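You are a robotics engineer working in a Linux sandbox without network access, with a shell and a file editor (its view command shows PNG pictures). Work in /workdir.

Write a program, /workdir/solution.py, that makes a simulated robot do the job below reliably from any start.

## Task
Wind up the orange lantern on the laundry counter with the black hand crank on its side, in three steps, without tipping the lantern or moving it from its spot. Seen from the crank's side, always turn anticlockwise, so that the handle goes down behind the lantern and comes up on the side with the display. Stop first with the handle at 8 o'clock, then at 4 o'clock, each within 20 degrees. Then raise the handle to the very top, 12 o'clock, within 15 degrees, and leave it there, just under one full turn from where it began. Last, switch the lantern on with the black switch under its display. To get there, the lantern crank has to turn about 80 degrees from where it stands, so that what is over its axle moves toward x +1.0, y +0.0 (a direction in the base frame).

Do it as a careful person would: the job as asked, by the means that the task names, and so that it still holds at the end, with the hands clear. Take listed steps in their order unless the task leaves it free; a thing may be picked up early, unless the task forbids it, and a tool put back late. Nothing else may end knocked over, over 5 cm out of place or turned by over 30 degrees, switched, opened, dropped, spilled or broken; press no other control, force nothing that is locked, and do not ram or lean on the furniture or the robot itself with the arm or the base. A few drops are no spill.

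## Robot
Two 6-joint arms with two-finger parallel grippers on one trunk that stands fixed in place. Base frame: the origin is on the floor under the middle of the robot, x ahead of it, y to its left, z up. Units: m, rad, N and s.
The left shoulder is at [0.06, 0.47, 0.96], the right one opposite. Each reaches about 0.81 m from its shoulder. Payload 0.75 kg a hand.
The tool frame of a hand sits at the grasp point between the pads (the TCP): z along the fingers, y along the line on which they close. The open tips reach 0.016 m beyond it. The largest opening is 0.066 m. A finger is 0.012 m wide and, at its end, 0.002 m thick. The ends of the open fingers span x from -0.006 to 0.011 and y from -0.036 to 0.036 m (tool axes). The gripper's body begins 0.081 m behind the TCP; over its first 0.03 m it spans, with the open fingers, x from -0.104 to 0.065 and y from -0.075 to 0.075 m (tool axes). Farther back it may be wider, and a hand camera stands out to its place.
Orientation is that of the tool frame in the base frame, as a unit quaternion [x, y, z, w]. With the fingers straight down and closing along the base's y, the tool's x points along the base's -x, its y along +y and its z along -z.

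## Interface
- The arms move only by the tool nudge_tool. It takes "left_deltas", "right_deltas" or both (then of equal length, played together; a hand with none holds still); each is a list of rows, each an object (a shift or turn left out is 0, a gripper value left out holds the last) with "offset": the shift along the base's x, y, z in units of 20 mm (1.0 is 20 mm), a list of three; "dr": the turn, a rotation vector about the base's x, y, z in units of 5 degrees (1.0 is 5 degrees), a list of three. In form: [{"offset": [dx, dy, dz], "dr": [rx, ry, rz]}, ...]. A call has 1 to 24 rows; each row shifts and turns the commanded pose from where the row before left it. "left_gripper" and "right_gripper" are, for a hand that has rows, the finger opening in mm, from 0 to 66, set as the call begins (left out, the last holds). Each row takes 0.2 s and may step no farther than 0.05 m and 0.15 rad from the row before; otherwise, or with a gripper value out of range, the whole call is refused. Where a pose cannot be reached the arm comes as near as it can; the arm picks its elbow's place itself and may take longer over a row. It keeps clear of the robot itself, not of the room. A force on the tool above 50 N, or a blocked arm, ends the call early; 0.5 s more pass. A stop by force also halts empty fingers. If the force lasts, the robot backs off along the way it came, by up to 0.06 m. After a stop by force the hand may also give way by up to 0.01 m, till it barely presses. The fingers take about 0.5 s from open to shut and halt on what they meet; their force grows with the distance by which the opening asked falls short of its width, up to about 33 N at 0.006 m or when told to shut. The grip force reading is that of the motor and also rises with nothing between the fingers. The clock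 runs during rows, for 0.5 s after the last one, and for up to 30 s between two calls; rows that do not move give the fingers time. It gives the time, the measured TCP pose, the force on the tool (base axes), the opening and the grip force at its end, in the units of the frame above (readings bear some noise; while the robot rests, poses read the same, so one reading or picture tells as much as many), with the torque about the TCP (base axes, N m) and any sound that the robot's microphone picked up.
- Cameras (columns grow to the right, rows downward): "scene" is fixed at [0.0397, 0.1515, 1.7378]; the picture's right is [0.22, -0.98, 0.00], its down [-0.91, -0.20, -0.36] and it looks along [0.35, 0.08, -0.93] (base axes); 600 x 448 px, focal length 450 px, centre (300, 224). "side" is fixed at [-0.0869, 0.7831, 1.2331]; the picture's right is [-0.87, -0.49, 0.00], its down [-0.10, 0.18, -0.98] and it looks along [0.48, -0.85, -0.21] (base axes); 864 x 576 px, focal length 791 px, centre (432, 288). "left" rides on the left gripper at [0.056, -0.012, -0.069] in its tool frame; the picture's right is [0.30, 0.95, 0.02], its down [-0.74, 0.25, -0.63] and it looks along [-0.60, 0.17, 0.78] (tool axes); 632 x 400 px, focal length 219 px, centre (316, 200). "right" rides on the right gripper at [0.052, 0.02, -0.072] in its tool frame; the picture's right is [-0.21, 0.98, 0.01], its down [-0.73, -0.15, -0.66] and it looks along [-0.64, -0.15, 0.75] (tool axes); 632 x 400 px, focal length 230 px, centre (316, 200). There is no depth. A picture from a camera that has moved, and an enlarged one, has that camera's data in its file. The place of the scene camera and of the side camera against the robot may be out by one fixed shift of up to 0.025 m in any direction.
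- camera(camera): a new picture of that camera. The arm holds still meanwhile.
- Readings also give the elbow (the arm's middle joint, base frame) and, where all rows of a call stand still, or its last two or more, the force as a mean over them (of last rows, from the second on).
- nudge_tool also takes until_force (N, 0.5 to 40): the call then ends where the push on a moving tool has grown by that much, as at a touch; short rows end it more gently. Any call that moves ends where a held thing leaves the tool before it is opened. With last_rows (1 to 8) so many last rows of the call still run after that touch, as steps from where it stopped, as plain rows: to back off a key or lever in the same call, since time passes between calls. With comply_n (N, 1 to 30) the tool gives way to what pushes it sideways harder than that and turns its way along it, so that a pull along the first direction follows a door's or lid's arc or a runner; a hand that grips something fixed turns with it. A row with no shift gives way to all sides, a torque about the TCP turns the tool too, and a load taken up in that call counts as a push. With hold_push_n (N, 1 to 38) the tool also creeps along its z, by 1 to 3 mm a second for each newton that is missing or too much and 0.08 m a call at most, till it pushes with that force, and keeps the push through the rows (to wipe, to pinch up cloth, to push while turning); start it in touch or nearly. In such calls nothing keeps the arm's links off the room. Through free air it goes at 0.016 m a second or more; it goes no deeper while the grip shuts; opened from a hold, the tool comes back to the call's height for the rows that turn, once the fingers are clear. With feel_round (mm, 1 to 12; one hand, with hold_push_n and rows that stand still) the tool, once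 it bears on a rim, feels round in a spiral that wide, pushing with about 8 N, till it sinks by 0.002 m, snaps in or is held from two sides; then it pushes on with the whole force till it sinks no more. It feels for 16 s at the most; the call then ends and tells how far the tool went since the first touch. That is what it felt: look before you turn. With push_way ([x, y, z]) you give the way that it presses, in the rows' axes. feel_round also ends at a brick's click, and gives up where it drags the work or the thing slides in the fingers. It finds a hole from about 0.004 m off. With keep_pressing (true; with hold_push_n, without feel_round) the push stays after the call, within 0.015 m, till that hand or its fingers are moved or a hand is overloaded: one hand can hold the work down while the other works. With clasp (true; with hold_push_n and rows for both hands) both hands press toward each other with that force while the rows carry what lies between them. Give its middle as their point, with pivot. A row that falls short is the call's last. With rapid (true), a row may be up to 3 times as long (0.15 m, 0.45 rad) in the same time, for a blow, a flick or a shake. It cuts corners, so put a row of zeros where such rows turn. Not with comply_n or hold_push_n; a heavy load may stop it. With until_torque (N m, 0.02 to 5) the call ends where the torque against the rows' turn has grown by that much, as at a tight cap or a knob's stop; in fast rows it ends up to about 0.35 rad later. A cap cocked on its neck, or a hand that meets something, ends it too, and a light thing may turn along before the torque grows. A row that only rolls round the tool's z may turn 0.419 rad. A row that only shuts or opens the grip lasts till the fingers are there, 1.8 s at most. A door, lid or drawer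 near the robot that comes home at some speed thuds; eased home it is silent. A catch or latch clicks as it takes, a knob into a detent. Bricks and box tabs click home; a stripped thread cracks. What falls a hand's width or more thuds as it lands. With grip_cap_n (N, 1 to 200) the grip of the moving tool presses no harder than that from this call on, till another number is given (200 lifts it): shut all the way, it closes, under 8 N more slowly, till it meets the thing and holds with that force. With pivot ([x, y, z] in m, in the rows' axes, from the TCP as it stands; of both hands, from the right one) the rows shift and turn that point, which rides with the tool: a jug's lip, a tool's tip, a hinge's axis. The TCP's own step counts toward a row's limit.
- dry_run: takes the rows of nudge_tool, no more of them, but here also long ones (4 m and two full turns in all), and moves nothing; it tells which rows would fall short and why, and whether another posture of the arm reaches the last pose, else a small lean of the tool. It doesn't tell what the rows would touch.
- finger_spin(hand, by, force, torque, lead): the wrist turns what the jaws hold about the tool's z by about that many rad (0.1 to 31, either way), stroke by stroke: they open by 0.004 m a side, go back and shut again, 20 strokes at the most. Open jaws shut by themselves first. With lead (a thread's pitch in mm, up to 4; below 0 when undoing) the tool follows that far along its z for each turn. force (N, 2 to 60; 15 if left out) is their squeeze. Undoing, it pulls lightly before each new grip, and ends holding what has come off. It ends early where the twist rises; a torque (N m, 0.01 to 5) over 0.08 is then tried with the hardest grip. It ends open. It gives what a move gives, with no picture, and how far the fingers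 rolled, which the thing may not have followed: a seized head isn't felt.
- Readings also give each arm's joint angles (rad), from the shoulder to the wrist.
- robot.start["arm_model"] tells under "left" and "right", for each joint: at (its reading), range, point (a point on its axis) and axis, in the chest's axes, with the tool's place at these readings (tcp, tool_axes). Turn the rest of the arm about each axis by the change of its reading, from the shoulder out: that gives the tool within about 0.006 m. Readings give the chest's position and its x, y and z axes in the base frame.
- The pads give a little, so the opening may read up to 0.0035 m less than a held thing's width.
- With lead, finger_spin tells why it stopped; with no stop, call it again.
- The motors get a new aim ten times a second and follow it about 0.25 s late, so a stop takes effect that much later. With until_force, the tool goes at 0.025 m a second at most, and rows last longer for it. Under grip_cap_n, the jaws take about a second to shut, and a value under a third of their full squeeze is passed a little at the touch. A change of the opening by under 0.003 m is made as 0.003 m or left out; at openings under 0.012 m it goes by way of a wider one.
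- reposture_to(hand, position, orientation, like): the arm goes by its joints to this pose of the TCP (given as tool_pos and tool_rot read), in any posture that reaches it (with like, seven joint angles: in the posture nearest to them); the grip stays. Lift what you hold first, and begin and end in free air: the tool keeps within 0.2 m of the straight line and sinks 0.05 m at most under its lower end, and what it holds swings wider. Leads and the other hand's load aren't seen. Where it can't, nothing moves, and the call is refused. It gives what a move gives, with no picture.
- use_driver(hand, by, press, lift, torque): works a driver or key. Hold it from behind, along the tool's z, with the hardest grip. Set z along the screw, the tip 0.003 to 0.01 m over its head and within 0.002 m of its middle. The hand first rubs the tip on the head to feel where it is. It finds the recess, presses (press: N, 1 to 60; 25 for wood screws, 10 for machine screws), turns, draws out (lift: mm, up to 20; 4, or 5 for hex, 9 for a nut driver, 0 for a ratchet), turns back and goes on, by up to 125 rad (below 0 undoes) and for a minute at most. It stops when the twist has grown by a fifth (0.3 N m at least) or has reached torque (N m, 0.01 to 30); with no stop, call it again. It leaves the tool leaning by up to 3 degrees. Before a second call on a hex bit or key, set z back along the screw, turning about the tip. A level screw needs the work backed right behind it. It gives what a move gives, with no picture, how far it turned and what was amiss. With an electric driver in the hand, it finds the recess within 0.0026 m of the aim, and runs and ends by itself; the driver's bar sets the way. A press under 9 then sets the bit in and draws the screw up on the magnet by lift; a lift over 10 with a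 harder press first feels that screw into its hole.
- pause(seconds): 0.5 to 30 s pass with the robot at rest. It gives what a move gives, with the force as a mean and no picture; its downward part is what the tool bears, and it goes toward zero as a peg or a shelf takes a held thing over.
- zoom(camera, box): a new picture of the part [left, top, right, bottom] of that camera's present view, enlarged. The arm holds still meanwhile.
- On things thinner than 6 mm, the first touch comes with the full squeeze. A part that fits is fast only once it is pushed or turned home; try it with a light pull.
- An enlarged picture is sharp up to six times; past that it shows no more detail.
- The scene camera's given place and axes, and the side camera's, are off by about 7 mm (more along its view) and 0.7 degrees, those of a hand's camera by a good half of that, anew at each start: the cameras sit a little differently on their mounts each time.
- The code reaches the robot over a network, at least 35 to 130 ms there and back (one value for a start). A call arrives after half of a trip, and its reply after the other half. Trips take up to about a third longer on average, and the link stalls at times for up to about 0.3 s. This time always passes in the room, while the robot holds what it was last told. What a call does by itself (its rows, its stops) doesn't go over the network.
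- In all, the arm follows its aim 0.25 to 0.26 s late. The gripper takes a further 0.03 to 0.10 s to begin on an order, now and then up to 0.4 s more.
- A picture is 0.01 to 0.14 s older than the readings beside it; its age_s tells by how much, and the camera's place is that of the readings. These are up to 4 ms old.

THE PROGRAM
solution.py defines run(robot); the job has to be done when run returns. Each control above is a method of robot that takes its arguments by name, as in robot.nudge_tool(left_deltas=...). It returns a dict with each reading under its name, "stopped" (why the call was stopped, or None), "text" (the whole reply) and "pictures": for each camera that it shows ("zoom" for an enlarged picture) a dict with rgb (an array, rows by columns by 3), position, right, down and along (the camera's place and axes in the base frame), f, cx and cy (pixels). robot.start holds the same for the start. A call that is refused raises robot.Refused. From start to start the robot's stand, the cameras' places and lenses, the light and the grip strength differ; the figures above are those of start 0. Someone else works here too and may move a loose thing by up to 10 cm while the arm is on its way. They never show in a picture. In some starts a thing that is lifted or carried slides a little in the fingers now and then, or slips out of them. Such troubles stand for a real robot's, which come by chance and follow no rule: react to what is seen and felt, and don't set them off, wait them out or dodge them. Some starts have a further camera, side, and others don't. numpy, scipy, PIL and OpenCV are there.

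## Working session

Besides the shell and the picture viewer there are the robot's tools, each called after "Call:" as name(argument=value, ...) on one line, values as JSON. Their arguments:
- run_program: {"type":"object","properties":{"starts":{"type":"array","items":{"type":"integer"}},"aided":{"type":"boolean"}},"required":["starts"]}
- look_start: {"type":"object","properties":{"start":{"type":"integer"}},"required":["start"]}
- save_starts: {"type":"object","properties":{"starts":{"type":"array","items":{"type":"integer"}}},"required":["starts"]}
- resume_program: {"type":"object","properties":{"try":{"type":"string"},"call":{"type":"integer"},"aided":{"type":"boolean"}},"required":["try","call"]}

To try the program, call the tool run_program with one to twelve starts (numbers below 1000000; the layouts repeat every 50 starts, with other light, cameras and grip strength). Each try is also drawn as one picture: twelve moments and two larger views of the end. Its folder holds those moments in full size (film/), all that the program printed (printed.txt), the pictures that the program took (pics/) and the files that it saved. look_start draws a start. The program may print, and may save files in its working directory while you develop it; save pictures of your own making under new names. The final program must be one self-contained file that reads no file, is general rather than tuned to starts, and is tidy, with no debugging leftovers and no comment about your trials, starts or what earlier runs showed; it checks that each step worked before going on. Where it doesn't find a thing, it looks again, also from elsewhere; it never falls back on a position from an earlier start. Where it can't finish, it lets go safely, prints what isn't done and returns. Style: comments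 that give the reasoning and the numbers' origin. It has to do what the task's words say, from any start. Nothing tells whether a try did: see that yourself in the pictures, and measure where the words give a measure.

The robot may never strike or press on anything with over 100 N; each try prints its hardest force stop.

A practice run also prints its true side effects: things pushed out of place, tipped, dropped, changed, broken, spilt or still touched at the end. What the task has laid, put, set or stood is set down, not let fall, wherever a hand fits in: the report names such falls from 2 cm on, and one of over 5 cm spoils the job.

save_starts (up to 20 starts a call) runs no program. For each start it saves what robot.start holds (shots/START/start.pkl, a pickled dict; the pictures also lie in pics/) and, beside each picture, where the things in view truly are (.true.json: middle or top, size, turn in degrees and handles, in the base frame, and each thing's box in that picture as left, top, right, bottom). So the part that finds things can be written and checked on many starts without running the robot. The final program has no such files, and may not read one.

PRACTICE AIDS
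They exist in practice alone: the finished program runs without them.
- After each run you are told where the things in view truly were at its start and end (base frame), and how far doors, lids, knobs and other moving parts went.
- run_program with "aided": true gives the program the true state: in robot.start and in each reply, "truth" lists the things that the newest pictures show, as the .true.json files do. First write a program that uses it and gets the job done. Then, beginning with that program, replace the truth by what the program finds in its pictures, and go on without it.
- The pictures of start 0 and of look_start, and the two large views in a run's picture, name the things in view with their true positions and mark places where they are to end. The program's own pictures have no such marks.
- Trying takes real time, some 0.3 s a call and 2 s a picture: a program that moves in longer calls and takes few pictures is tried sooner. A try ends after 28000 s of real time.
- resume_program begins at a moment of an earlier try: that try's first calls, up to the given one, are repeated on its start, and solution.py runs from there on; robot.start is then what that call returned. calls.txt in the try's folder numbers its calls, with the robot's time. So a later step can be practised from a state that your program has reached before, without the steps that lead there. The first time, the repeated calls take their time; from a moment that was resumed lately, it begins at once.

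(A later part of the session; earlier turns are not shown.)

```bash
cd /workdir && cat src/c_vision.py
```

```text
# ---------------------------------------------------------------- seeing

def ramp(x, zero, one):
    return np.clip((x - zero) / (one - zero), 0, 1)


class View:
    """A picture with its camera, prepared for asking where the edges of a thing may lie."""

    def __init__(self, picture, scale=1.0):
        axes = np.column_stack([picture[key] for key in ("right", "down", "along")])
        self.picture, self.pose = picture, Pose(picture["position"], Rotation.from_matrix(axes).as_matrix())
        self.f = picture["f"] * scale
        self.centre = np.array([picture["cx"], picture["cy"]]) * scale - 0.5
        rgb = cv2.resize(np.asarray(picture["rgb"], np.float32), None, fx=scale, fy=scale, interpolation=cv2.INTER_AREA)
        # Exposure differs between cameras, so brightness counts against the picture's light parts.
        rgb = cv2.GaussianBlur(rgb, (0, 0), 0.8) / np.float32(max(np.percentile(rgb.max(2), 90), 1))
        self.rgb, self.size = rgb, np.array(rgb.shape[1::-1])
        red, green, blue = np.moveaxis(rgb + 0.02, 2, 0)
        value, warmth = rgb.max(2), 1 - blue / red
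        # Glare turns the orange into a pale yellow, so the brighter it is the less tint it needs.
        orange = ramp(warmth + 0.25 * ramp(value, 0.6, 1), 0.3, 0.5) * ramp(green / red, 1.05, 0.95) * ramp(value, 0.08, 0.2)
        black = ramp(value, 0.65, 0.35) * (1 - ramp(warmth, 0.45, 0.7) * ramp(value, 0.15, 0.35))
        pale = ramp(abs(warmth), 0.6, 0.4) * ramp(value, 0.15, 0.35)
        self.colours = np.dstack([black, orange, pale, np.ones_like(value)])
        # Orange on wood differs more in tint than in brightness, so tint counts threefold.
        light, total = rgb.mean(2), red + green + blue + 0.15
        level = cv2.dilate(light, np.ones((7, 7))) + 0.08
        layers = np.dstack([light, 3 * (red - green) / total, 3 * (green - blue) / total])
        gx, gy = (cv2.Sobel(layers, -1, *order, scale=1 / 8) for order in ((1, 0), (0, 1)))
        gx[..., 0] /= level
        gy[..., 0] /= level
        self.tensor = np.dstack([(gx * gx).sum(2), (gx * gy).sum(2), (gy * gy).sum(2)])

    def project(self, points):
        local = self.pose.inv()(points)
        return self.centre + self.f * local[..., :2] / np.maximum(local[..., 2:], 1e-3)

    def rays(self, pixels):
        flat = (pixels - self.centre) / self.f
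        return np.c_[flat, np.ones(len(flat))] @ self.pose.R.T

    def evidence(self, pixels, normals, inside, outside):
        """For a grid of pixels: how like an edge with that normal and those two colours it looks
        there (0 to 1), and the bare contrast across it."""
        def sample(image, at):
            return cv2.remap(image, at.astype(np.float32), None, cv2.INTER_LINEAR, borderMode=cv2.BORDER_CONSTANT)

        def colour(step, kind):
            return np.take_along_axis(sample(self.colours, pixels + step * normals), np.reshape(kind, (-1, 1, 1)), 2)[..., 0]

        xx, xy, yy = np.moveaxis(sample(self.tensor, pixels), 2, 0)
        nx, ny = normals[..., 0], normals[..., 1]
        across = np.maximum(xx * nx * nx + 2 * xy * nx * ny + yy * ny * ny, 1e-12)
        edge = across / (across + 0.03 ** 2) * np.exp(-np.maximum(xx + yy - across, 0) / across / 0.2)
        return edge * colour(-2, inside) * colour(2, outside), np.sqrt(across)


def counter_corner(view, spot):
    """The pose of the counter's front left corner, near a spot on it. Its two edges are the
    lines, square to each other, across which the wood's warm tint drops the most."""
    xs, ys = np.arange(-0.24, 0.36, 0.002), np.arange(0.24, -0.36, -0.002)
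    grid = np.dstack([*np.meshgrid(xs, ys), np.zeros((len(ys), len(xs)))])
    red, blue = view.rgb[..., 0], view.rgb[..., 2]
    warmth, found = (red - blue) / (red + 0.4), []
    for heading in np.arange(-12, 12.1, 0.5) * DEG:
        room = Pose(spot, rot(heading * UP))
        plan = cv2.remap(warmth, view.project(room(grid)).astype(np.float32), None, cv2.INTER_LINEAR, borderMode=cv2.BORDER_REPLICATE)
        front, left = (np.gradient(strip[80:, :90].mean(0)) for strip in (plan, plan.T))
        found.append((front.max() + left.max(), room @ Pose([xs[front.argmax()], ys[left.argmax()], 0])))
    return max(found, key=lambda entry: entry[0])[1]


def first_hit(view, parts, pixels):
    """The index of the part that is seen at each pixel, len(parts) where there is none."""
    rays = view.rays(pixels)
    depths = [solid.entry(pose.inv()(view.pose.p), rays @ pose.R) for solid, pose in parts]
    return np.argmin(depths + [np.full(len(rays), 1e9)], axis=0)


class Outline:
    """Points along the colour borders that a thing should show in a view."""

    def __init__(self, view, thing, covers=(), spacing=3.0):
        parts = thing.parts()
        owner, points, normals = [np.zeros(0, int)], [np.zeros((0, 3))], [np.zeros((0, 2))]
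        for index, (solid, pose) in enumerate(parts):
            corners = pose(solid.points)
            corners = corners[view.pose.inv()(corners)[:, 2] > 0.01]
            if solid.colour == HAND or len(corners) < 3:
                continue
            flat = view.project(corners)
            hull = cv2.convexHull(flat.astype(np.float32), returnPoints=False)[:, 0]
            after = np.roll(hull, -1)
            sides = flat[after] - flat[hull]
            lengths = np.linalg.norm(sides, axis=1)
            marks = np.interp(np.arange(0, lengths.sum() - 1e-6, spacing), np.r_[0, lengths.cumsum()], np.arange(len(hull) + 1))
            side, share = marks.astype(int), marks[:, None] % 1
            owner.append(np.full(len(side), index))
            points.append(corners[hull[side]] * (1 - share) + corners[after[side]] * share)
            normals.append(sides[side, ::-1] * [1, -1] / lengths[side, None])
        owner, points, normals = map(np.concatenate, (owner, points, normals))
        pixels = view.project(points)
        keep = np.all((pixels > 3) & (pixels < view.size - 4), axis=1)
        owner, points, normals, pixels = owner[keep], points[keep], normals[keep], pixels[keep]
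        seen = parts + list(covers)
        colours = np.array([solid.colour for solid, _ in parts] + [HAND] * len(covers) + [ANY])
        outside = colours[first_hit(view, seen, pixels + 2.5 * normals)]
        keep = (first_hit(view, seen, pixels - 0.7 * normals) == owner) & (outside != colours[owner]) & (outside != HAND)
        self.owner, self.normals, self.pixels = owner[keep], normals[keep], pixels[keep]
        self.inside, self.outside = colours[self.owner], outside[keep]
        self.view, self.parts, self.points = view, parts, points[keep]

    def on(self, *solids):
        return np.array([solid in solids for solid, _ in self.parts])[self.owner]

    def slopes(self, thing, count):
        """How far each point moves along its normal, in pixels, with each of the thing's freedoms."""
        columns = []
        for step in 1e-5 * np.eye(count):
            moves = [new @ old.inv() for (_, new), (_, old) in zip(thing.changed(step).parts(), self.parts)]
            moved = np.array([move(self.points) for move in moves])[self.owner, np.arange(len(self.owner))]
            columns.append(((self.view.project(moved) - self.pixels) * self.normals).sum(1) / 1e-5)
        return np.column_stack(columns)

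    def nearest_edges(self, spread):
        """For each point: the offset of the likeliest edge along its normal, and its weight."""
        offsets = np.arange(-np.ceil(2.5 * spread) - 1, np.ceil(2.5 * spread) + 2)
        grid = self.pixels[:, None] + offsets[:, None] * self.normals[:, None]
        likeness, contrast = self.view.evidence(grid, self.normals[:, None], self.inside, self.outside)
        before, here, after = contrast[:, :-2], contrast[:, 1:-1], contrast[:, 2:]
        place = offsets[1:-1] + 0.5 * (after - before) / np.maximum(2 * here - before - after, 1e-6)
        weight = likeness[:, 1:-1] * (here >= before) * (here > after) * np.exp(-0.5 * (place / spread) ** 2)
        best = np.arange(len(weight)), weight.argmax(1)
        return place[best], weight[best]


class Fit:
    """A thing drawn onto the edges in a view by robust Gauss-Newton steps, from guess.changed(step).
    doubt is the covariance of the guess; spreads are the shrinking search widths, in pixels."""

    def __init__(self, view, guess, doubt, covers=(), step=None, spreads=(5, 4, 3, 3, 2, 2, 1.5, 1.2, 1.2)):
        step = np.zeros(len(doubt)) if step is None else step
        prior = np.linalg.inv(doubt)
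        self.thing, self.step, self.score, self.quality = guess, step, -np.inf, 0.0
        for spread in spreads:
            self.outline = Outline(view, guess.changed(step), covers)
            self.weight = np.zeros(len(self.outline.owner))
            if len(self.weight) < 20:
                return
            miss, self.weight = self.outline.nearest_edges(spread)
            slopes = self.outline.slopes(guess.changed(step), len(doubt))
            # Neighbouring points err alike, so each counts as if it were twice as unsure.
            pull = slopes.T * self.weight / (2 * spread) ** 2
            covariance = np.linalg.inv(pull @ slopes + prior)
            step = step + covariance @ (pull @ miss - prior @ step)
        self.thing, self.step, self.covariance = guess.changed(step), step, covariance
        self.quality = self.weight.mean()
        self.score = (self.weight - 0.15).sum() - step @ prior @ step

    def support(self, *solids):
        """The share of these parts' borders that the picture bears out, and their length in points."""
        weight = self.weight[self.outline.on(*solids)]
        return weight.sum() / max(len(weight), 1), len(weight)


class Matcher:
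    """Slides whole outlines across a view, to find where a fit should begin."""

    def __init__(self, view, reach):
        self.view, self.reach, self.maps = view, int(reach), {}
        self.grid = np.dstack(np.meshgrid(*map(np.arange, view.size))).astype(np.float32)

    def layer(self, inside, outside, sector):
        key = inside, outside, sector
        if key not in self.maps:
            normal = np.float32([np.cos(sector * np.pi / 8), np.sin(sector * np.pi / 8)])
            likeness = self.view.evidence(self.grid, normal, inside, outside)[0]
            self.maps[key] = np.pad(cv2.blur(cv2.dilate(likeness, np.ones((3, 3))), (3, 3)), self.reach)
        return self.maps[key]

    def best(self, outline):
        """The best score, and the shift in pixels that gives it."""
        width = 2 * self.reach + 1
        total = np.zeros((width, width), np.float32)
        sectors = np.round(np.arctan2(outline.normals[:, 1], outline.normals[:, 0]) * 8 / np.pi).astype(int) % 16
        for (u, v), *key in zip(outline.pixels.round().astype(int), outline.inside, outline.outside, sectors):
            total += self.layer(*key)[v:v + width, u:u + width]
        v, u = np.unravel_index(total.argmax(), total.shape)
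        return total[v, u] - 0.15 * len(sectors), np.array([u, v]) - self.reach


def match(view, guess, doubt, trials, covers=(), reach=0.04, keep=4):
    """Fits of the lantern near a guess, the best first. Each trial is a step from the guess; its
    outline is slid up to reach (m) across a small copy of the view, and the best few are fitted in full."""
    depth = max(view.pose.inv()(guess.pose(AXLE_HEIGHT * UP))[2], 0.1)
    small = View(view.picture, min(1.0, depth / view.f / 0.002))  # 2 mm a pixel: the handle is 9 wide
    small.pose = view.pose
    matcher, found = Matcher(small, reach * small.f / depth), []
    for trial in trials:
        score, shift = matcher.best(Outline(small, guess.changed(trial), covers, spacing=2))
        found.append((score, trial + np.r_[view.pose.R[:, :2] @ shift * depth / small.f, np.zeros(4)]))
    found.sort(key=lambda entry: -entry[0])
    return sorted((Fit(view, guess, doubt, covers, step) for _, step in found[:keep]), key=lambda fit: -fit.score)
```

```bash
cd /workdir && cat src/d_arm.py src/e_belief.py
```

```text
# ---------------------------------------------------------------- arms

class Chain:
    """An arm as waist, shoulder and elbow with a ball wrist; its sizes come from the arm model."""

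    AXES = UP, EY, EY, UP, EY, UP
    STIFFNESS = np.array([190, 210, 380, 80, 120, 12])  # N m/rad: motor torque read over lag behind the aim

    def __init__(self, start, hand, tool):
        model = start["arm_model"][hand]
        joints = [0, 1, 3, 4, 5, 6]  # the model's third joint is fixed
        shoulder, elbow, wrist = np.array(model["point"])[[1, 3, 5]]
        self.lengths = np.linalg.norm(np.diff([shoulder, elbow, wrist, model["tcp"]], axis=0), axis=1)
        self.shoulder = start["chest position"] + shoulder @ np.array(start["chest axes"])
        self.limits = np.array(model["range"])[joints]
        # Here shoulder and elbow count from the straight arm, which is not where they read zero.
        self.limits[1:3] += (self.angles(tool) - np.array(model["at"])[joints])[1:3, None]

    def spare_reach(self, tool):
        return self.lengths[:2].sum() - np.linalg.norm(tool.backed(self.lengths[2]).p - self.shoulder)

    def angles(self, tool):
        upper, fore, hand = self.lengths
        wrist = tool.backed(hand).p - self.shoulder
        waist = np.arctan2(wrist[1], wrist[0])
        elbow = np.arccos(np.clip((wrist @ wrist - upper ** 2 - fore ** 2) / (2 * upper * fore), -1, 1))
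        shoulder = np.arctan2(np.hypot(*wrist[:2]), wrist[2]) - np.arctan2(fore * np.sin(elbow), upper + fore * np.cos(elbow))
        R = (rot(waist * UP) @ rot((shoulder + elbow) * EY)).T @ tool.R
        return np.array([waist, shoulder, elbow, np.arctan2(R[1, 2], R[0, 2]),
                         np.arccos(np.clip(R[2, 2], -1, 1)), np.arctan2(R[2, 1], -R[2, 0])])

    def frames(self, angles):
        """Each joint's frame, and last the tool's."""
        frames, (upper, fore, hand) = [Pose(self.shoulder)], self.lengths
        for angle, axis, length in zip(angles, self.AXES, (0, 0, upper, fore, 0, 0)):
            frames.append(frames[-1] @ Pose(length * UP, rot(angle * axis)))
        return frames[1:] + [frames[-1] @ Pose(hand * UP)]

    def tool(self, angles):
        return self.frames(angles)[-1]

    def leverage(self, angles):
        """The matrix from the force and the torque that the tool gives to the torques in the joints."""
        *joints, tool = self.frames(angles)
        axes = np.array([joint.R @ axis for joint, axis in zip(joints, self.AXES)])
        return np.hstack([np.cross(axes, [tool.p - joint.p for joint in joints]), axes])


class Arm:
    """One arm, moved in true poses. error is what the pictures tell about its readings: six joint
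    offsets, then the tool's shift and turn twice over (a lasting part and the play of the moment)."""

    def __init__(self, robot, hand):
        self.robot, self.hand, self.reply = robot, hand, robot.start
        self.reading = self.read()
        self.chain = Chain(robot.start, hand, self.reading)
        # Rows count from the commanded pose, under which the resting arm has sagged by about 7 mm.
        self.aim = self.chain.tool(self.chain.angles(self.reading) - [0, 0.013, 0.007, 0, -0.003, 0])
        self.error = np.zeros(18)
        # A joint's friction leaves it off its aim (lag, rad) and shows in the force reading (drag, N m).
        # Row 0 holds after turning back, row 1 after turning on. Each free move measures them anew.
        self.lag = np.array([[3, 36, 18, 5, 5, 6], [-2, 3, 2, -1, -5, 1]]) / 1000
        self.drag = np.array([[-0.6, -3.0, -1.9, -0.25, -0.3, 0], [0.4, 2.2, 1.8, 0.25, 0.3, 0]])
        self.way, self.sliding = np.zeros(6, int), False

    def read(self):
        return Pose(self.reply[self.hand + "_tool_pos"], Rotation.from_quat(self.reply[self.hand + "_tool_rot"]).as_matrix())

    @property
    def opening(self):
        return self.reply[self.hand + "_opening"]

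    @staticmethod
    def mount(error):
        return Pose(error[6:9] + error[12:15], rot(error[9:12] + error[15:]))

    def pose(self, change=0):
        error = self.error + change
        return self.chain.tool(self.chain.angles(self.reading) + error[:6]) @ self.mount(error)

    def angles_to_read(self, pose):
        return self.chain.angles(pose @ self.mount(self.error).inv()) - self.error[:6]

    def send(self, aims, **options):
        """Commands one row for each aim. False where the robot ended the move by itself."""
        for first in range(0, len(aims), 24):
            rows = []
            for aim in aims[first:first + 24]:
                rows.append({"offset": ((aim.p - self.aim.p) / 0.02).tolist(),
                             "dr": (rotvec(aim.R @ self.aim.R.T) / (5 * DEG)).tolist()})
                self.aim = aim
            self.reply = self.robot.nudge_tool(**{self.hand + "_deltas": rows}, **options)
            self.reading = self.read()
            if self.reply["stopped"] or any(words in self.reply["text"] for words in ("now the measured", "out of reach")):
                self.aim = self.reading
                return False
        return True

    def grip(self, opening, rows=3):
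        self.send([self.aim] * rows, **{self.hand + "_gripper": 1000 * opening})

    def follow(self, path, speed=0.1, loads=None):
        """Moves through true poses at up to speed (m/s), each joint aimed ahead by its friction. In
        contact, the path begins where the tool is, and loads gives a force and a torque for each pose."""
        aims, before = [self.aim], self.angles_to_read(path[0] if loads else self.pose())
        began = self.chain.angles(self.reading)
        for index in range(bool(loads), len(path)):
            angles = self.angles_to_read(path[index])
            turning = abs(angles - before) > (0.0005 if loads else 0.004)
            self.way, before = np.where(turning, angles > before, self.way), np.where(turning, angles, before)
            strain = self.chain.leverage(angles) @ loads[index] / Chain.STIFFNESS if loads else 0
            last, aim = aims[-1], self.chain.tool(angles + strain - self.lag[self.way, range(6)])
            shift, turn = last.gap(aim)
            count = int(max(shift / (0.2 * speed), turn / min(0.14, 2 * speed))) + 1
            aims += [last.toward(aim, (k + 1) / count) for k in range(count)]
        if not self.send(aims[1:] + ([] if loads else aims[-1:])):
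            return False
        angles = self.chain.angles(self.reading)
        moved = (angles - began) * (2 * self.way - 1) > 0.008
        self.sliding = moved[1] and moved[2]
        if not loads:
            now = self.way, range(6)
            self.lag[now] += 0.6 * (np.clip(angles - self.chain.angles(self.aim), -0.06, 0.06) - self.lag[now])
            if self.sliding:
                spread = np.linalg.inv(self.chain.leverage(angles))[:3, :3]
                self.drag[self.way[:3], range(3)] += 0.3 * np.clip(np.linalg.solve(spread, self.force()), -1, 1)
        return True

    def force(self):
        """The force that the tool gives. It holds while shoulder and elbow are sliding: only then is their friction known."""
        friction = np.linalg.solve(self.chain.leverage(self.chain.angles(self.reading)), self.drag[self.way, range(6)])
        return -friction[:3] - self.reply[self.hand + "_contact_force"]

    def settle(self, pose, within=0.003):
        """Short corrections in free air until the tool is at the pose."""
        for _ in range(5):
            shift, turn = self.pose().gap(pose)
            if shift < within and turn < 2 * DEG:
                return
            self.follow([pose], speed=0.06)

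    def relax(self):
        """Takes the push off, so that the hand stays where it is when it lets go."""
        aim = self.chain.tool(self.chain.angles(self.reading) - self.lag.mean(0))
        self.send([self.aim.toward(aim, share) for share in (0.25, 0.5, 0.75, 1)])


# ---------------------------------------------------------------- knowing where things are

class Belief:
    """A Kalman filter over the lantern's place and the errors of the arms and the fixed cameras.
    The readings put a hand up to 25 mm wrong, by an amount that changes as the wrist turns;
    a few pictures of the lantern from different postures bring that down to a millimetre or two."""

    PLAY = variances([0.0015] * 3, [0.6 * DEG] * 3)
    UNSEEN = variances(0.04, 0.04, 0.02, 0.1 * DEG, 0.1 * DEG, 15 * DEG, 15 * DEG)

    def __init__(self, robot, arms):
        self.robot, self.arms, self.lantern = robot, arms, None
        # The sizes of these errors are those that the robot's description gives.
        arm = block_diag(variances(np.array([1.5, 1.5, 2, 2.5, 2.5, 2.5]) * DEG, [0.004] * 3, [DEG] * 3), self.PLAY)
        self.doubt = block_diag(self.UNSEEN, arm, arm)
        self.slots = {"left": slice(7, 25), "right": slice(25, 43)}
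        self.brackets, self.lens_shifts, self.finger_quality = {}, {}, {}
        for hand, arm in arms.items():
            picture = robot.start["pictures"][hand]
            self.brackets[hand] = arm.reading.inv() @ View(picture).pose
            self.lens_shifts[hand], self.finger_quality[hand] = np.zeros(3), 0.3
            self.place_lens(arm, picture)

    def place_lens(self, arm, picture):
        """A hand's camera sits some millimetres off its given place; its open fingers show how."""
        fit = Fit(View(picture), Fingers(arm.reading, arm.opening), variances([0.004] * 3), spreads=(14, 10, 8, 6, 4, 3, 2, 1.5))
        if fit.quality > self.finger_quality[arm.hand]:
            self.lens_shifts[arm.hand], self.finger_quality[arm.hand] = -arm.reading.R.T @ fit.step, fit.quality

    def loosen(self, shift=0.0, yaw=0.0, crank=0.0):
        """Allows for the lantern and its crank having moved by about that much."""
        self.doubt[:7, :7] += variances(shift, shift, 0, 0, 0, yaw, crank)

    def survey(self, camera):
        """Looks for the lantern anywhere in reach with a fixed camera."""
        picture = self.robot.camera(camera=camera)["pictures"][camera]
        view = View(picture)
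        # Where the search begins: at a worktop's usual height, the crank 80 degrees before 8 o'clock.
        old = self.lantern or Lantern(Pose([0, 0, 0.88]), STOPS[0] - 80 * DEG)
        guess = LanternCap(Pose([0.45, 0, old.pose.p[2]]), old.crank, old.rocker)
        anywhere = self.UNSEEN + variances(1, 1, 0, 0, 0, 10, 0)
        places = [np.r_[x, y, np.zeros(5)] for x in np.arange(-0.2, 0.31, 0.1) for y in np.arange(-0.4, 0.51, 0.1)]
        for rough in match(view, guess, anywhere, places, reach=0.06, keep=6)[:3]:
            middle = rough.thing.pose(LANTERN_HEIGHT / 2 * UP)
            half = view.size / view.size[1] * min(0.17 * view.f / np.linalg.norm(middle - view.pose.p), view.size[1] / 2)
            centre = np.clip(view.project(middle), half, view.size - half)
            box = [int(edge) for edge in np.r_[centre - half, centre + half]]
            close = View(self.robot.zoom(camera=camera, box=box)["pictures"]["zoom"])
            turns = [np.r_[np.zeros(5), yaw, 0] for yaw in np.arange(-180, 180, 12) * DEG]
            fit = match(close, Lantern(rough.thing.pose, old.crank, old.rocker), anywhere, turns, reach=0.03, keep=6)[0]
            if fit.quality > 0.35:
                self.lantern = fit.thing
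                # A fixed camera's own place is out by up to 25 mm.
                self.doubt[:7], self.doubt[:, :7] = 0, 0
                self.doubt[:7, :7] = fit.covariance + variances([0.018] * 3, 0, 0, 3 * DEG, 5 * DEG)
                return fit
        return None

    def look(self, arm, learn=True, reach=None):
        """Finds the lantern with a hand's camera, near where it is believed to be. None if it is not."""
        picture = self.robot.camera(camera=arm.hand)["pictures"][arm.hand]
        slot, bracket = self.slots[arm.hand], self.brackets[arm.hand]
        view = View(picture)
        arm.reading = view.pose @ bracket.inv()
        if arm.opening > 0.06:
            self.place_lens(arm, picture)
        # Half of the play is taken to be new since the last picture.
        play = slice(slot.stop - 6, slot.stop)
        arm.error[12:] *= 0.5
        self.doubt[play] *= 0.5
        self.doubt[:, play] *= 0.5
        self.doubt[play, play] += 0.75 * self.PLAY
        tool = arm.pose()
        view.pose = tool @ bracket.shifted(self.lens_shifts[arm.hand])

        # An error of the arm shows as the opposite move of the lantern.
        axle = self.lantern.pose(AXLE_HEIGHT * UP)
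        effect = np.eye(7, len(self.doubt))
        for column, change in enumerate(1e-5 * np.eye(18), slot.start):
            move = arm.pose(change) @ tool.inv()
            effect[:6, column] = -np.r_[move(axle) - axle, rotvec(move.R)] / 1e-5
        doubt = effect @ self.doubt @ effect.T

        sight = unit(axle - view.pose.p)
        ways = np.r_[sight, np.zeros(4)], np.r_[np.zeros(3), sight, 0], np.eye(7)[5], np.eye(7)[6]
        steps = [way * np.sqrt(way @ doubt @ way) for way in ways]
        trials = [k * steps[0] + other for k in (-2, -1, 0, 1, 2) for other in [0] + [s * step for step in steps[1:] for s in (-1.3, 1.3)]]
        reach = reach or 0.015 + 2.5 * np.sqrt(np.diag(doubt)[:3].max())
        covers = [part for each in self.arms.values() for part in Fingers(each.pose(), each.opening).parts()]
        fit = match(view, self.lantern, doubt, trials, covers, reach)[0]
        if fit.quality < 0.4 or len(fit.weight) < 60:
            return None
        if learn:
            gain = self.doubt @ effect.T @ np.linalg.inv(doubt)
            change = gain @ fit.step
            self.doubt -= gain @ (doubt - fit.covariance) @ gain.T
            self.lantern = self.lantern.changed(change[:7])
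            for hand, each in self.arms.items():
                each.error += change[self.slots[hand]]
        return fit
```

```bash
cd /workdir && cat src/f_plan.py src/g_job.py src/z_dev.py; cat mk.sh t.sh
```

```text
# ---------------------------------------------------------------- planning

WIDE, AROUND_HANDLE = 0.066, 0.040  # finger openings
FINGERTIP = np.array([0.003, 0, 0.0155])
PADS = np.array([0.002, 0, -0.003])  # where the handle's axis is to cross the fingers


@lru_cache
def hand_balls(opening):
    """Balls (x, y, z, radius) that fill a hand, in its tool's axes, as measured on the gripper."""
    balls = [[0.056, y, -0.077, 0.016] for y in (-0.014, 0.014)]  # camera
    balls += [[0, 0, z, 0.036] for z in (-0.11, -0.14, -0.17, -0.2)]  # motor and wrist
    for side in (-1, 1):
        for t in (0, 0.12, 0.25, 0.4, 0.6, 0.8, 1):  # finger
            balls += [[x, side * (opening / 2 + y), 0.0155 - 0.069 * t, 0]
                      for x in (-0.0025 - 0.024 * t, 0.0083 + 0.022 * t) for y in (0.006 * t, 0.001 + 0.028 * t)]
        balls += [[x, side * y, z, 0.011] for x in (-0.012, 0.012) for y in (0.025, 0.045, 0.066) for z in (-0.076, -0.09)]  # rail
        balls += [[x, side * 0.008, z, 0.019] for x, z in ((-0.098, -0.102), (-0.08, -0.114))]  # bracket
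    return np.array(balls)


def pointing(azimuth, dip):
    """The tool's axes with its fingers toward an azimuth, dipped below level, its camera underneath."""
    return rot(azimuth * UP) @ rot((np.pi / 2 + dip) * EY)


class Stroke:
    """One grip on the handle, and the angle (span) through which it turns the crank. The fingers slant
    from the handle's axis; they come from above at roll 0, and from the display's side at 90 degrees."""

    def __init__(self, slant, roll, span=0.0):
        self.slant, self.roll, self.span = slant, roll, span

    def pose(self, lantern, turn=0.0):
        # The handle doesn't spin on its lever, so the hand rolls with it, and a little ahead: the pads'
        # friction then gives about half of the crank's torque, where it would otherwise add as much.
        R = rot((1.05 * turn + min(turn, 4 * DEG) - self.roll) * EY) @ pointing(-np.pi / 2, self.slant)
        # 11 mm in from the handle's end, which keeps the fingertips 6 mm off the lever.
        handle = AXLE_HEIGHT * UP + rot((lantern.crank + turn) * EY) @ [0, 0.076, CRANK_RADIUS]
        return lantern.pose @ Pose(handle - R @ PADS, R)


def press_pose(lantern, swing, dip, gap):
    """The shut fingers with their leading corner a gap before the upper end of the switched-off rocker."""
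    R = pointing(swing, dip)
    return lantern.pose @ Pose([-0.054 - gap, 0, 0.0535] - R @ [-0.0025, 0, 0.0155], R)


class Planner:
    """Chooses poses and ways that the arms reach and that keep them clear of everything."""

    def __init__(self, belief, corner):
        self.belief, self.corner = belief, corner

    def leeway(self, arm, pose):
        """How far inside the arm's range a pose is, in m (0.1 m for a radian); below 0 outside it."""
        angles, chain = arm.angles_to_read(pose), arm.chain
        joints = min((angles - chain.limits[:, 0]).min() - 0.08, (chain.limits[:, 1] - angles).min() - 0.08, angles[4] - 0.2)
        return min(0.1 * joints, chain.spare_reach(pose @ arm.mount(arm.error).inv()) - 0.004)

    def clearance(self, arm, pose, opening, touching=()):
        """The room to spare round a hand and its arm, in m, but for the parts that it is to touch."""
        lantern, balls = self.belief.lantern, hand_balls(opening)
        centres, radii = pose(balls[:, :3]), balls[:, 3]
        # Past the counter's edges a hand may dip a little lower than its top.
        x, y, _ = self.corner.inv()(centres).T
        free = centres[:, 2] - lantern.pose.p[2] + np.clip(np.maximum(-x, y) - 0.01, 0, 0.02)
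        for solid, place in lantern.parts():
            if solid not in touching:
                free = np.minimum(free, solid.distance(place.inv()(centres)))
        for other in self.belief.arms.values():
            if other is not arm:
                theirs = hand_balls(other.opening)
                free = np.minimum(free, (cdist(centres, other.pose()(theirs[:, :3])) - theirs[:, 3]).min(1) - 0.01)
        # An error of a few degrees moves a part the more, the farther it is from the fingertips.
        return (free - radii - 0.002 - 0.06 * np.linalg.norm(balls[:, :3], axis=1)).min()

    def elbow_room(self, arm, pose):
        """How far an arm is from the space past the counter's left end, where a drying rack stands. Its top
        bar, 0.41 m above the counter, begins 0.07 m before the corner and 0.265 m to its left; below,
        it slopes away. The arm is filled with balls 0.06 m wide, two abreast at the elbow's housing."""
        frames = arm.chain.frames(arm.chain.angles(pose))
        upper = frames[1](block((-0.06, 0), (-0.03, 0.03), (0.3,)))
        fore = frames[2](np.vstack([block((0,), (-0.015, 0.015), (0.05, 0.25)), block((0,), (0,), (0.1, 0.15, 0.2))]))
        x, y, z = self.corner.inv()(np.vstack([upper, fore, pose(block((-0.08, 0.05), (-0.05, 0.05), (-0.09,))), pose.p])).T
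        gaps = np.array([-0.07 - x, 0.93 * (0.265 - y) + 0.38 * (0.41 - z)])
        return (np.linalg.norm(np.maximum(gaps, 0), axis=0) + np.minimum(gaps.max(0), 0)).min() - 0.03

    def ease(self, arm, poses, opening, touching=()):
        """The least room of any kind over some poses; more than 12 mm is no better. The rack's place is
        known only half as well as the others, so its room counts half."""
        least = min([0.012] + [self.leeway(arm, pose) for pose in poses])
        for pose in poses:
            if least > -0.004:
                least = min(least, self.clearance(arm, pose, opening, touching), self.elbow_room(arm, pose) / 2)
        return least

    def route(self, arm, goal, margin):
        """Poses from where the hand is to a goal: straight if that keeps the margin, else by the joints, drawn
        back at both ends and bowed in between. Near an end that has less room, it only has to gain room."""
        def room(pose):
            return np.array([self.clearance(arm, pose, arm.opening), self.elbow_room(arm, pose), 3 * self.leeway(arm, pose)])

        def lack(poses, wanted=(margin, 0.02, 0), gain=0.15):
            wants = [np.min([wanted] + [has + gain * np.linalg.norm(pose.p - p) for p, has in ends], axis=0) for pose in poses]
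            return np.maximum(np.subtract(wants, [room(pose) for pose in poses]), 0).ravel()

        def bowed(shape):
            out, home = start.backed(0.1 * abs(shape[9])), goal.backed(0.1 * abs(shape[10]))
            bow = (1 - t) * chain.angles(out) + t * chain.angles(home) + np.sin(np.pi * t) * shape[:6]
            bow[:, :3] += np.sin(2 * np.pi * t) * shape[6:9]
            return [start.toward(out, 0.5)] + [chain.tool(angles) for angles in bow] + [home.toward(goal, 0.5), goal]

        chain, start = arm.chain, arm.pose()
        ends = [(pose.p, room(pose) - 0.002) for pose in (start, goal)]
        turn = abs(chain.angles(goal) - chain.angles(start)).max()
        if turn > 4.7:  # no room to unwind the wrist on the way
            return None
        t = np.sin(np.linspace(0, np.pi / 2, 5 + int(8 * turn)))[:, None] ** 2  # short steps at the ends, where it is tight
        straight = [start.toward(goal, share) for share in t[:, 0]]
        if abs(np.diff([chain.angles(pose) for pose in straight], axis=0)).max() < 0.5 and lack(straight).max() < 0.002:
            return straight[1:]
        # The search begins with no bow, then with the shoulder or the elbow raised.
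        ways = []
        for waist, shoulder, elbow, back in ((0, 0, 0, 0.01), (0, -0.5, 0, 0.3), (-0.2, 0, -0.5, 0.3)):
            shape = np.r_[waist, shoulder, elbow, np.zeros(6), back, back]
            found = least_squares(lambda shape: np.r_[lack(bowed(shape)), 0.004 * shape], shape, max_nfev=15, x_scale=0.2)
            if found.fun[:-len(shape)].max() < 0.004:
                return bowed(found.x)
            ways.append((found.cost, bowed(found.x)))
        way = min(ways, key=lambda entry: entry[0])[1]
        return way if lack(way, (0.002, 0, 0), 0).max() < 0.004 else None

    def bearing(self, arm):
        x, y, _ = self.belief.lantern.pose.p - arm.chain.shoulder
        return np.arctan2(y, x)

    def viewpoints(self, arm):
        """Poses that show the whole lantern between and past the open fingers, the best first."""
        lantern, lens = self.belief.lantern, self.belief.brackets[arm.hand].p
        found = []
        for swing, dip in product((0, -20, 20, -40, 40), (58, 68, 48)):
            R = pointing(self.bearing(arm) + swing * DEG, dip * DEG)
            pose = Pose(lantern.pose(0.14 * UP) - R @ (lens + 0.26 * unit(FINGERTIP - lens)), R)
            sees_crank = -R[:, 2] @ lantern.pose.R[:, 1] if arm.hand == "left" else 0
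            if self.leeway(arm, pose) > 0 and min(self.clearance(arm, pose, WIDE), self.elbow_room(arm, pose) / 3) > 0.01:
                found.append((sees_crank - abs(swing) / 200 - abs(dip - 58) / 50, pose))
        return [pose for _, pose in sorted(found, key=lambda entry: -entry[0])]

    def on_cap(self, arm, dip):
        """The tool with the lower corners of its open fingertips astride the cap, which is 6 mm lower there."""
        R = pointing(self.bearing(arm), dip)
        return Pose(self.belief.lantern.pose((LANTERN_HEIGHT - 0.006) * UP) - R @ [0.008, 0, 0.0155], R)

    def holding_dip(self, arm):
        """The steeper the fingers press, the less the wrist gives; reach sets the limit."""
        def merit(dip):
            pose = self.on_cap(arm, dip)
            return min(0.012, self.leeway(arm, pose), self.leeway(arm, pose.shifted(0.02 * UP))) + 0.002 * dip
        return max(np.arange(18, 51, 2) * DEG, key=merit)

    def stroke(self, arm, goal):
        """The next stroke toward a crank angle. Where the arm can't roll through the whole step,
        the step is shared out evenly over as few grips as will do."""
        lantern, left = self.belief.lantern, goal - self.belief.lantern.crank
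        # The wrist should stay near where it is, and near a grip from above, which the circle's bottom needs.
        near = [arm.angles_to_read(pose) for pose in (arm.pose(), Stroke(45 * DEG, 20 * DEG).pose(lantern))]
        best = -np.inf, None
        for slant, roll in product(np.arange(26, 71, 4) * DEG, np.arange(-50, 121, 4) * DEG):
            stroke = Stroke(slant, roll)
            angles, ease = arm.angles_to_read(stroke.pose(lantern)), np.inf
            cost = 0.006 * abs(slant - 45 * DEG) + 0.0015 * abs(angles - near).max(1).sum()
            for turn in np.linspace(0, left, int(left / (4 * DEG)) + 2):
                pose = stroke.pose(lantern, turn)
                before, angles = angles, arm.angles_to_read(pose)
                ease = min(ease, self.ease(arm, [pose], AROUND_HANDLE, CRANK))
                # A jump of the angles is a joint's end, or the wrist whipping through its straight posture.
                if ease < -0.003 or abs(angles - before).max() > 0.45:
                    break
                # Twice the span is worth 10 mm of room, but never the last of it.
                span = left / np.ceil(left / (turn + 1e-6))
                merit = 0.01 * np.log(span) + 0.7 * ease + 4 * min(ease, 0) - cost
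                if turn > 0 and merit > best[0]:
                    best = merit, Stroke(slant, roll, span)
                    best[1].ease = ease
        if not best[1]:
            raise Trouble("no grip on the handle is within reach")
        return best[1]

    def press(self, arm):
        """The swing and dip of the fingers for the switch: as square on to it as there is room for."""
        def merit(angles):
            poses = [press_pose(self.belief.lantern, *angles, gap) for gap in (0.02, 0.05)]
            near = press_pose(self.belief.lantern, *angles, -0.005)
            ease = min(self.ease(arm, poses, 0), self.leeway(arm, near), self.clearance(arm, near, 0, (ROCKER,)) + 0.012)
            return ease + 4 * min(ease, 0) - 0.012 * angles[0] ** 2 - 0.012 * angles[1] ** 2
        return max(product(np.arange(-60, 61, 10) * DEG, np.arange(20, 56, 5) * DEG), key=merit)


# ---------------------------------------------------------------- the job

GIVE = 3.5 * DEG  # how far the hand goes before the crank follows, as the pads give


class Job:
    def __init__(self, robot):
        self.robot = robot
        self.worker, self.holder = Arm(robot, "left"), Arm(robot, "right")
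        self.belief = Belief(robot, {arm.hand: arm for arm in (self.worker, self.holder)})
        self.plan, self.push = None, 7.0

    @property
    def lantern(self):
        return self.belief.lantern

    def move(self, arm, path, speed):
        if not path:
            raise Trouble(f"there is no clear way for the {arm.hand} hand")
        if not arm.follow(path, speed):
            raise Trouble(f"the {arm.hand} arm was stopped on its way")

    def stand_back(self, arm):
        self.move(arm, self.plan.route(arm, self.plan.viewpoints(arm)[0], 0.025), 0.15)

    def approach(self, arm, target, margin=0.015):
        """Brings a hand to target(), a pose at the lantern, with a look 0.03 m short of it and one at it."""
        path = self.plan.route(arm, target(), margin)
        if not path:
            self.stand_back(arm)
            path = self.plan.route(arm, target(), margin)
        far = [index for index, pose in enumerate(path or []) if pose.gap(path[-1])[0] > 0.03]
        if far:
            self.move(arm, path[:far[-1] + 1], 0.15)
            self.look(arm)
            path = self.plan.route(arm, target(), margin)
        self.move(arm, path, 0.06)
        self.look(arm)
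        arm.settle(target(), 0.002)

    def look(self, arm):
        fit = self.belief.look(arm)
        if not fit:
            raise Trouble(f"the {arm.hand} camera doesn't find the lantern")
        return fit

    def find(self):
        fit = self.belief.survey("scene")
        if not fit:
            raise Trouble("the lantern was not found")
        self.plan = Planner(self.belief, counter_corner(View(self.robot.start["pictures"]["scene"]), fit.thing.pose.p))
        for arm in (self.worker, self.holder):
            self.stand_back(arm)
        fit = self.belief.survey("scene") or fit
        for arm in (self.worker, self.holder):
            self.look(arm)
        self.plan.corner = self.plan.corner.shifted(self.lantern.pose.p - fit.thing.pose.p)

    def hold(self):
        arm, dip = self.holder, self.plan.holding_dip(self.holder)
        self.approach(arm, lambda: self.plan.on_cap(arm, dip).shifted(0.015 * UP), 0.025)
        seat = self.plan.on_cap(arm, dip)
        arm.follow([seat.shifted(0.008 * UP)], 0.03)
        for force in (5, 15, 24, 29, 33, 37, 41):
            arm.follow([seat.shifted(0.01 * UP), seat], 0.03, [np.r_[-force * UP, 0, 0, 0]] * 2)
            if np.linalg.norm(arm.reply["right_contact_force"]) > 38:
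                break

    def roll(self, span):
        arm, lantern = self.worker, self.lantern
        axle, axis, start = lantern.pose(AXLE_HEIGHT * UP), lantern.pose.R[:, 1], arm.pose()
        spoke = unit(np.cross(axis, np.cross(start(PADS) - axle, axis)))
        ways = np.column_stack([np.cross(axis, spoke), spoke, axis])
        force, turned, rolled = np.array([self.push, 0, 0]), 0.0, 0.0
        for _ in range(int(span / (4 * DEG)) + 4):
            step = min(8 * DEG, span + GIVE - turned)
            path, loads = [], []
            for more in np.linspace(0, step, 4):
                R, swing = rot((rolled + 1.05 * more) * axis) @ start.R, rot((turned + more) * axis)
                path.append(Pose(axle + swing @ (start(PADS) - axle) - R @ PADS, R))
                loads.append(np.r_[swing @ ways @ force, 0.35 * axis])
            if step < 2 * DEG or self.plan.ease(arm, path[-1:], arm.opening, CRANK) < -0.004:
                break
            if not arm.follow(path, 0.05, loads):
                break
            now, aimed = arm.pose(), turned + step
            turned = np.arctan2(*(now(PADS) - axle) @ ways[:, :2])
            rolled = rotvec(now.R @ start.R.T) @ axis
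            felt = arm.force() @ swing @ ways
            say("      aimed %.1f turned %.1f rolled %.1f est %.1f" % (aimed / DEG, turned / DEG, rolled / DEG, (lantern.crank + turned - GIVE) / DEG), "P", force, "felt", felt, int(arm.sliding),
                "r %.1f a %.1f" % (1000 * np.linalg.norm(np.cross(now(PADS) - axle, axis)), 1000 * (now(PADS) - axle) @ axis), "H", np.round(arm.reply["right_contact_force"]))
            force[0] = self.push = np.clip(self.push + 0.4 * (aimed - turned) / DEG, 0, 18)
            if arm.sliding:
                force[1:] = np.clip(force[1:] - 0.5 * felt[1:], -8, 8)
        return max(turned - GIVE, 0)

    def stroke(self, goal):
        arm = self.worker
        stroke = self.plan.stroke(arm, goal)
        say("STROKE %.0f/%.0f:%.0f e%.0f" % (stroke.slant / DEG, stroke.roll / DEG, stroke.span / DEG, stroke.ease * 1000))
        self.approach(arm, lambda: stroke.pose(self.lantern))
        arm.grip(0, 4)
        if not 0.012 < arm.opening < 0.023:
            raise Trouble("the fingers missed the handle")
        turned = self.roll(min(stroke.span, goal - self.lantern.crank))
        arm.relax()
        arm.grip(AROUND_HANDLE)
        self.lantern.crank += turned
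        self.belief.loosen(0.003, 2 * DEG, 8 * DEG)
        self.look(arm)

    def wind(self):
        self.worker.grip(AROUND_HANDLE)
        for goal in STOPS:
            for _ in range(10):
                if self.lantern.crank > goal - 6 * DEG:
                    break
                self.stroke(goal)
            else:
                raise Trouble("the crank doesn't turn")
            say("# stop", self.lantern.crank / DEG, tr())
            self.robot.pause(seconds=2)

    def switch_on(self):
        arm = self.worker
        angles = self.plan.press(arm)
        say("# press", np.array(angles) / DEG)
        self.approach(arm, lambda: press_pose(self.lantern, *angles, 0.025), 0.02)
        arm.grip(0)
        self.approach(arm, lambda: press_pose(self.lantern, *angles, 0.008))
        arm.follow([press_pose(self.lantern, *angles, gap) for gap in (0.008, 0.004, 0, -0.003)], 0.02, [np.zeros(6)] * 4)
        for force in (3, 6, 9, 12):
            arm.follow([press_pose(self.lantern, *angles, gap) for gap in (0, -0.003)], 0.02, [np.r_[force * self.lantern.pose.R[:, 0], 0, 0, 0]] * 2)
        arm.follow([press_pose(self.lantern, *angles, gap) for gap in (0.01, 0.02, 0.03)], 0.04)
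        arm.grip(AROUND_HANDLE)
        self.belief.look(arm, learn=False)

    def withdraw(self):
        self.stand_back(self.worker)
        arm = self.holder
        arm.follow([arm.pose().shifted(up * UP) for up in (0.005, 0.01, 0.02)], 0.04)
        self.stand_back(arm)
        for arm in (self.worker, self.holder):
            self.belief.look(arm, learn=False)


def run(robot):
    job = Job(robot)
    try:
        job.find()
        job.hold()
        job.wind()
        job.switch_on()
        job.withdraw()
    except Trouble as trouble:
        print("Not done:", trouble)


# ---- development wrapper
import pickle,traceback,time
np.set_printoptions(precision=1,suppress=True,linewidth=200)
_run=run;LOG=[];TR={};LINES=[];STAT=dict(tilt=0,back=0,top=0,shift=0,yaw=0)
def say(*a): LINES.append(' '.join(map(str,a)))
def tr():
    L=TR.get('wind-up lantern')
    if not L: return ''
    L0=TR.setdefault('first',L);d=(np.subtract(L['centre'],L0['centre'])*1000).round().astype(int);c=TR.get('lantern crank',{}).get('now',0)
    STAT.update(tilt=max(STAT['tilt'],L['tilt']),top=max(STAT['top'],c),shift=max(STAT['shift'],int(np.hypot(*d[:2]))),yaw=max(STAT['yaw'],abs(L['yaw']-L0['yaw'])));STAT['back']=round(max(STAT['back'],STAT['top']-c),1)
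    return '|| crank %s sw %s d%s yaw %+.0f tilt %s'%(c,TR.get('lantern switch',{}).get('now'),d[:2],L['yaw']-L0['yaw'],L['tilt'])
class Spy:
    def __init__(s,r):
        s._r=r;s.start=r.start;s.Refused=r.Refused
        for t in r.start.get('truth',[]): TR[t['name']]=t
    def __getattr__(s,n):
        f=getattr(s._r,n)
        def g(**k):
            o=f(**k)
            for t in o.get('truth',[]): TR[t['name']]=t
            x={k:v for k,v in o.items() if k not in s.start and 'allow' not in k and 'mean' not in k and k not in('stops so far','taken') and 'times;' not in k and 'still pressing' not in k}
            if x or o['stopped']: say('NOTE',o['stopped'],x)
            STAT['t']=o.get('time_s',STAT.get('t'));return o
        return g
_send=Arm.send
def send(s,aims,**k):
    r=_send(s,aims,**k);o=s.reply;g=getattr(s,'goal',None);e=''
    if g is not None: e='err %s %s'%((s.pose().p-g.p)*1000,rotvec(s.pose().R@g.R.T)/DEG)
    say('%5.1f'%o['time_s'],s.hand[0],len(aims),k or '',e,'F',np.round(o[s.hand+'_contact_force']).astype(int),'w',o[s.hand+'_opening'],tr())
    LOG.append(dict(hand=s.hand,kw=k,cmd=(s.aim.p,s.aim.R),way=s.way.copy(),lag=s.lag.copy(),o={k:v for k,v in o.items() if k!='pictures'}));return r
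Arm.send=send
_follow=Arm.follow
def follow(s,path,*a,**k): s.goal=path[-1];return _follow(s,path,*a,**k)
Arm.follow=follow
_match=match
def match(view,guess,doubt,trials,covers=(),*a,**k):
    r=_match(view,guess,doubt,trials,covers,*a,**k);f=r[0];n=sum('pic' in e for e in LOG)
    LOG.append(dict(pic=view.picture,cam=(view.pose.p,view.pose.R),guess=(guess.pose.p,guess.pose.R,guess.crank,guess.rocker),doubt=doubt,trials=trials,covers=[(s is WEDGE,p.p,p.R) for s,p in covers],truth=dict(TR),px=f.outline.pixels,w=f.weight,step=f.step))
    say('   pic',n,'q%.2f n%d'%(f.quality,len(f.weight)),f.step[:3]*1000,f.step[3:]/DEG,'crank %.1f'%(f.thing.crank/DEG),'sup %.2f %d'%f.support(LEVER,HANDLE),tr());return r
def run(robot):
    try: _run(Spy(robot))
    except Exception: print(traceback.format_exc()[-700:])
    print(STAT,tr());open('trace.txt','w').write('\n'.join(LINES)+'\n');pickle.dump(LOG,open('log.pkl','wb'))
#!/bin/sh
cat src/[a-y]_*.py $1 src/z_dev.py > solution.py; python -c "import solution"
#!/bin/sh
# compact stroke trace
python - "$@" <<'P'
import sys,re,glob
L=open(glob.glob(f'runs/{sys.argv[1]}/trace.txt')[0]).read().split('\n')
for i,l in enumerate(L):
    if l.startswith(('STROKE','NOTE','#')): print(l[:200])
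    elif 'aimed' in l:
        p=L[i-1];print(re.sub(' +',' ',l.replace('aimed ','').replace('turned','t').replace('rolled','ro').replace('push','P')+' '+p[p.find(' w 0'):].replace('sw -10.0 ','').replace('crank','c')))
P
```

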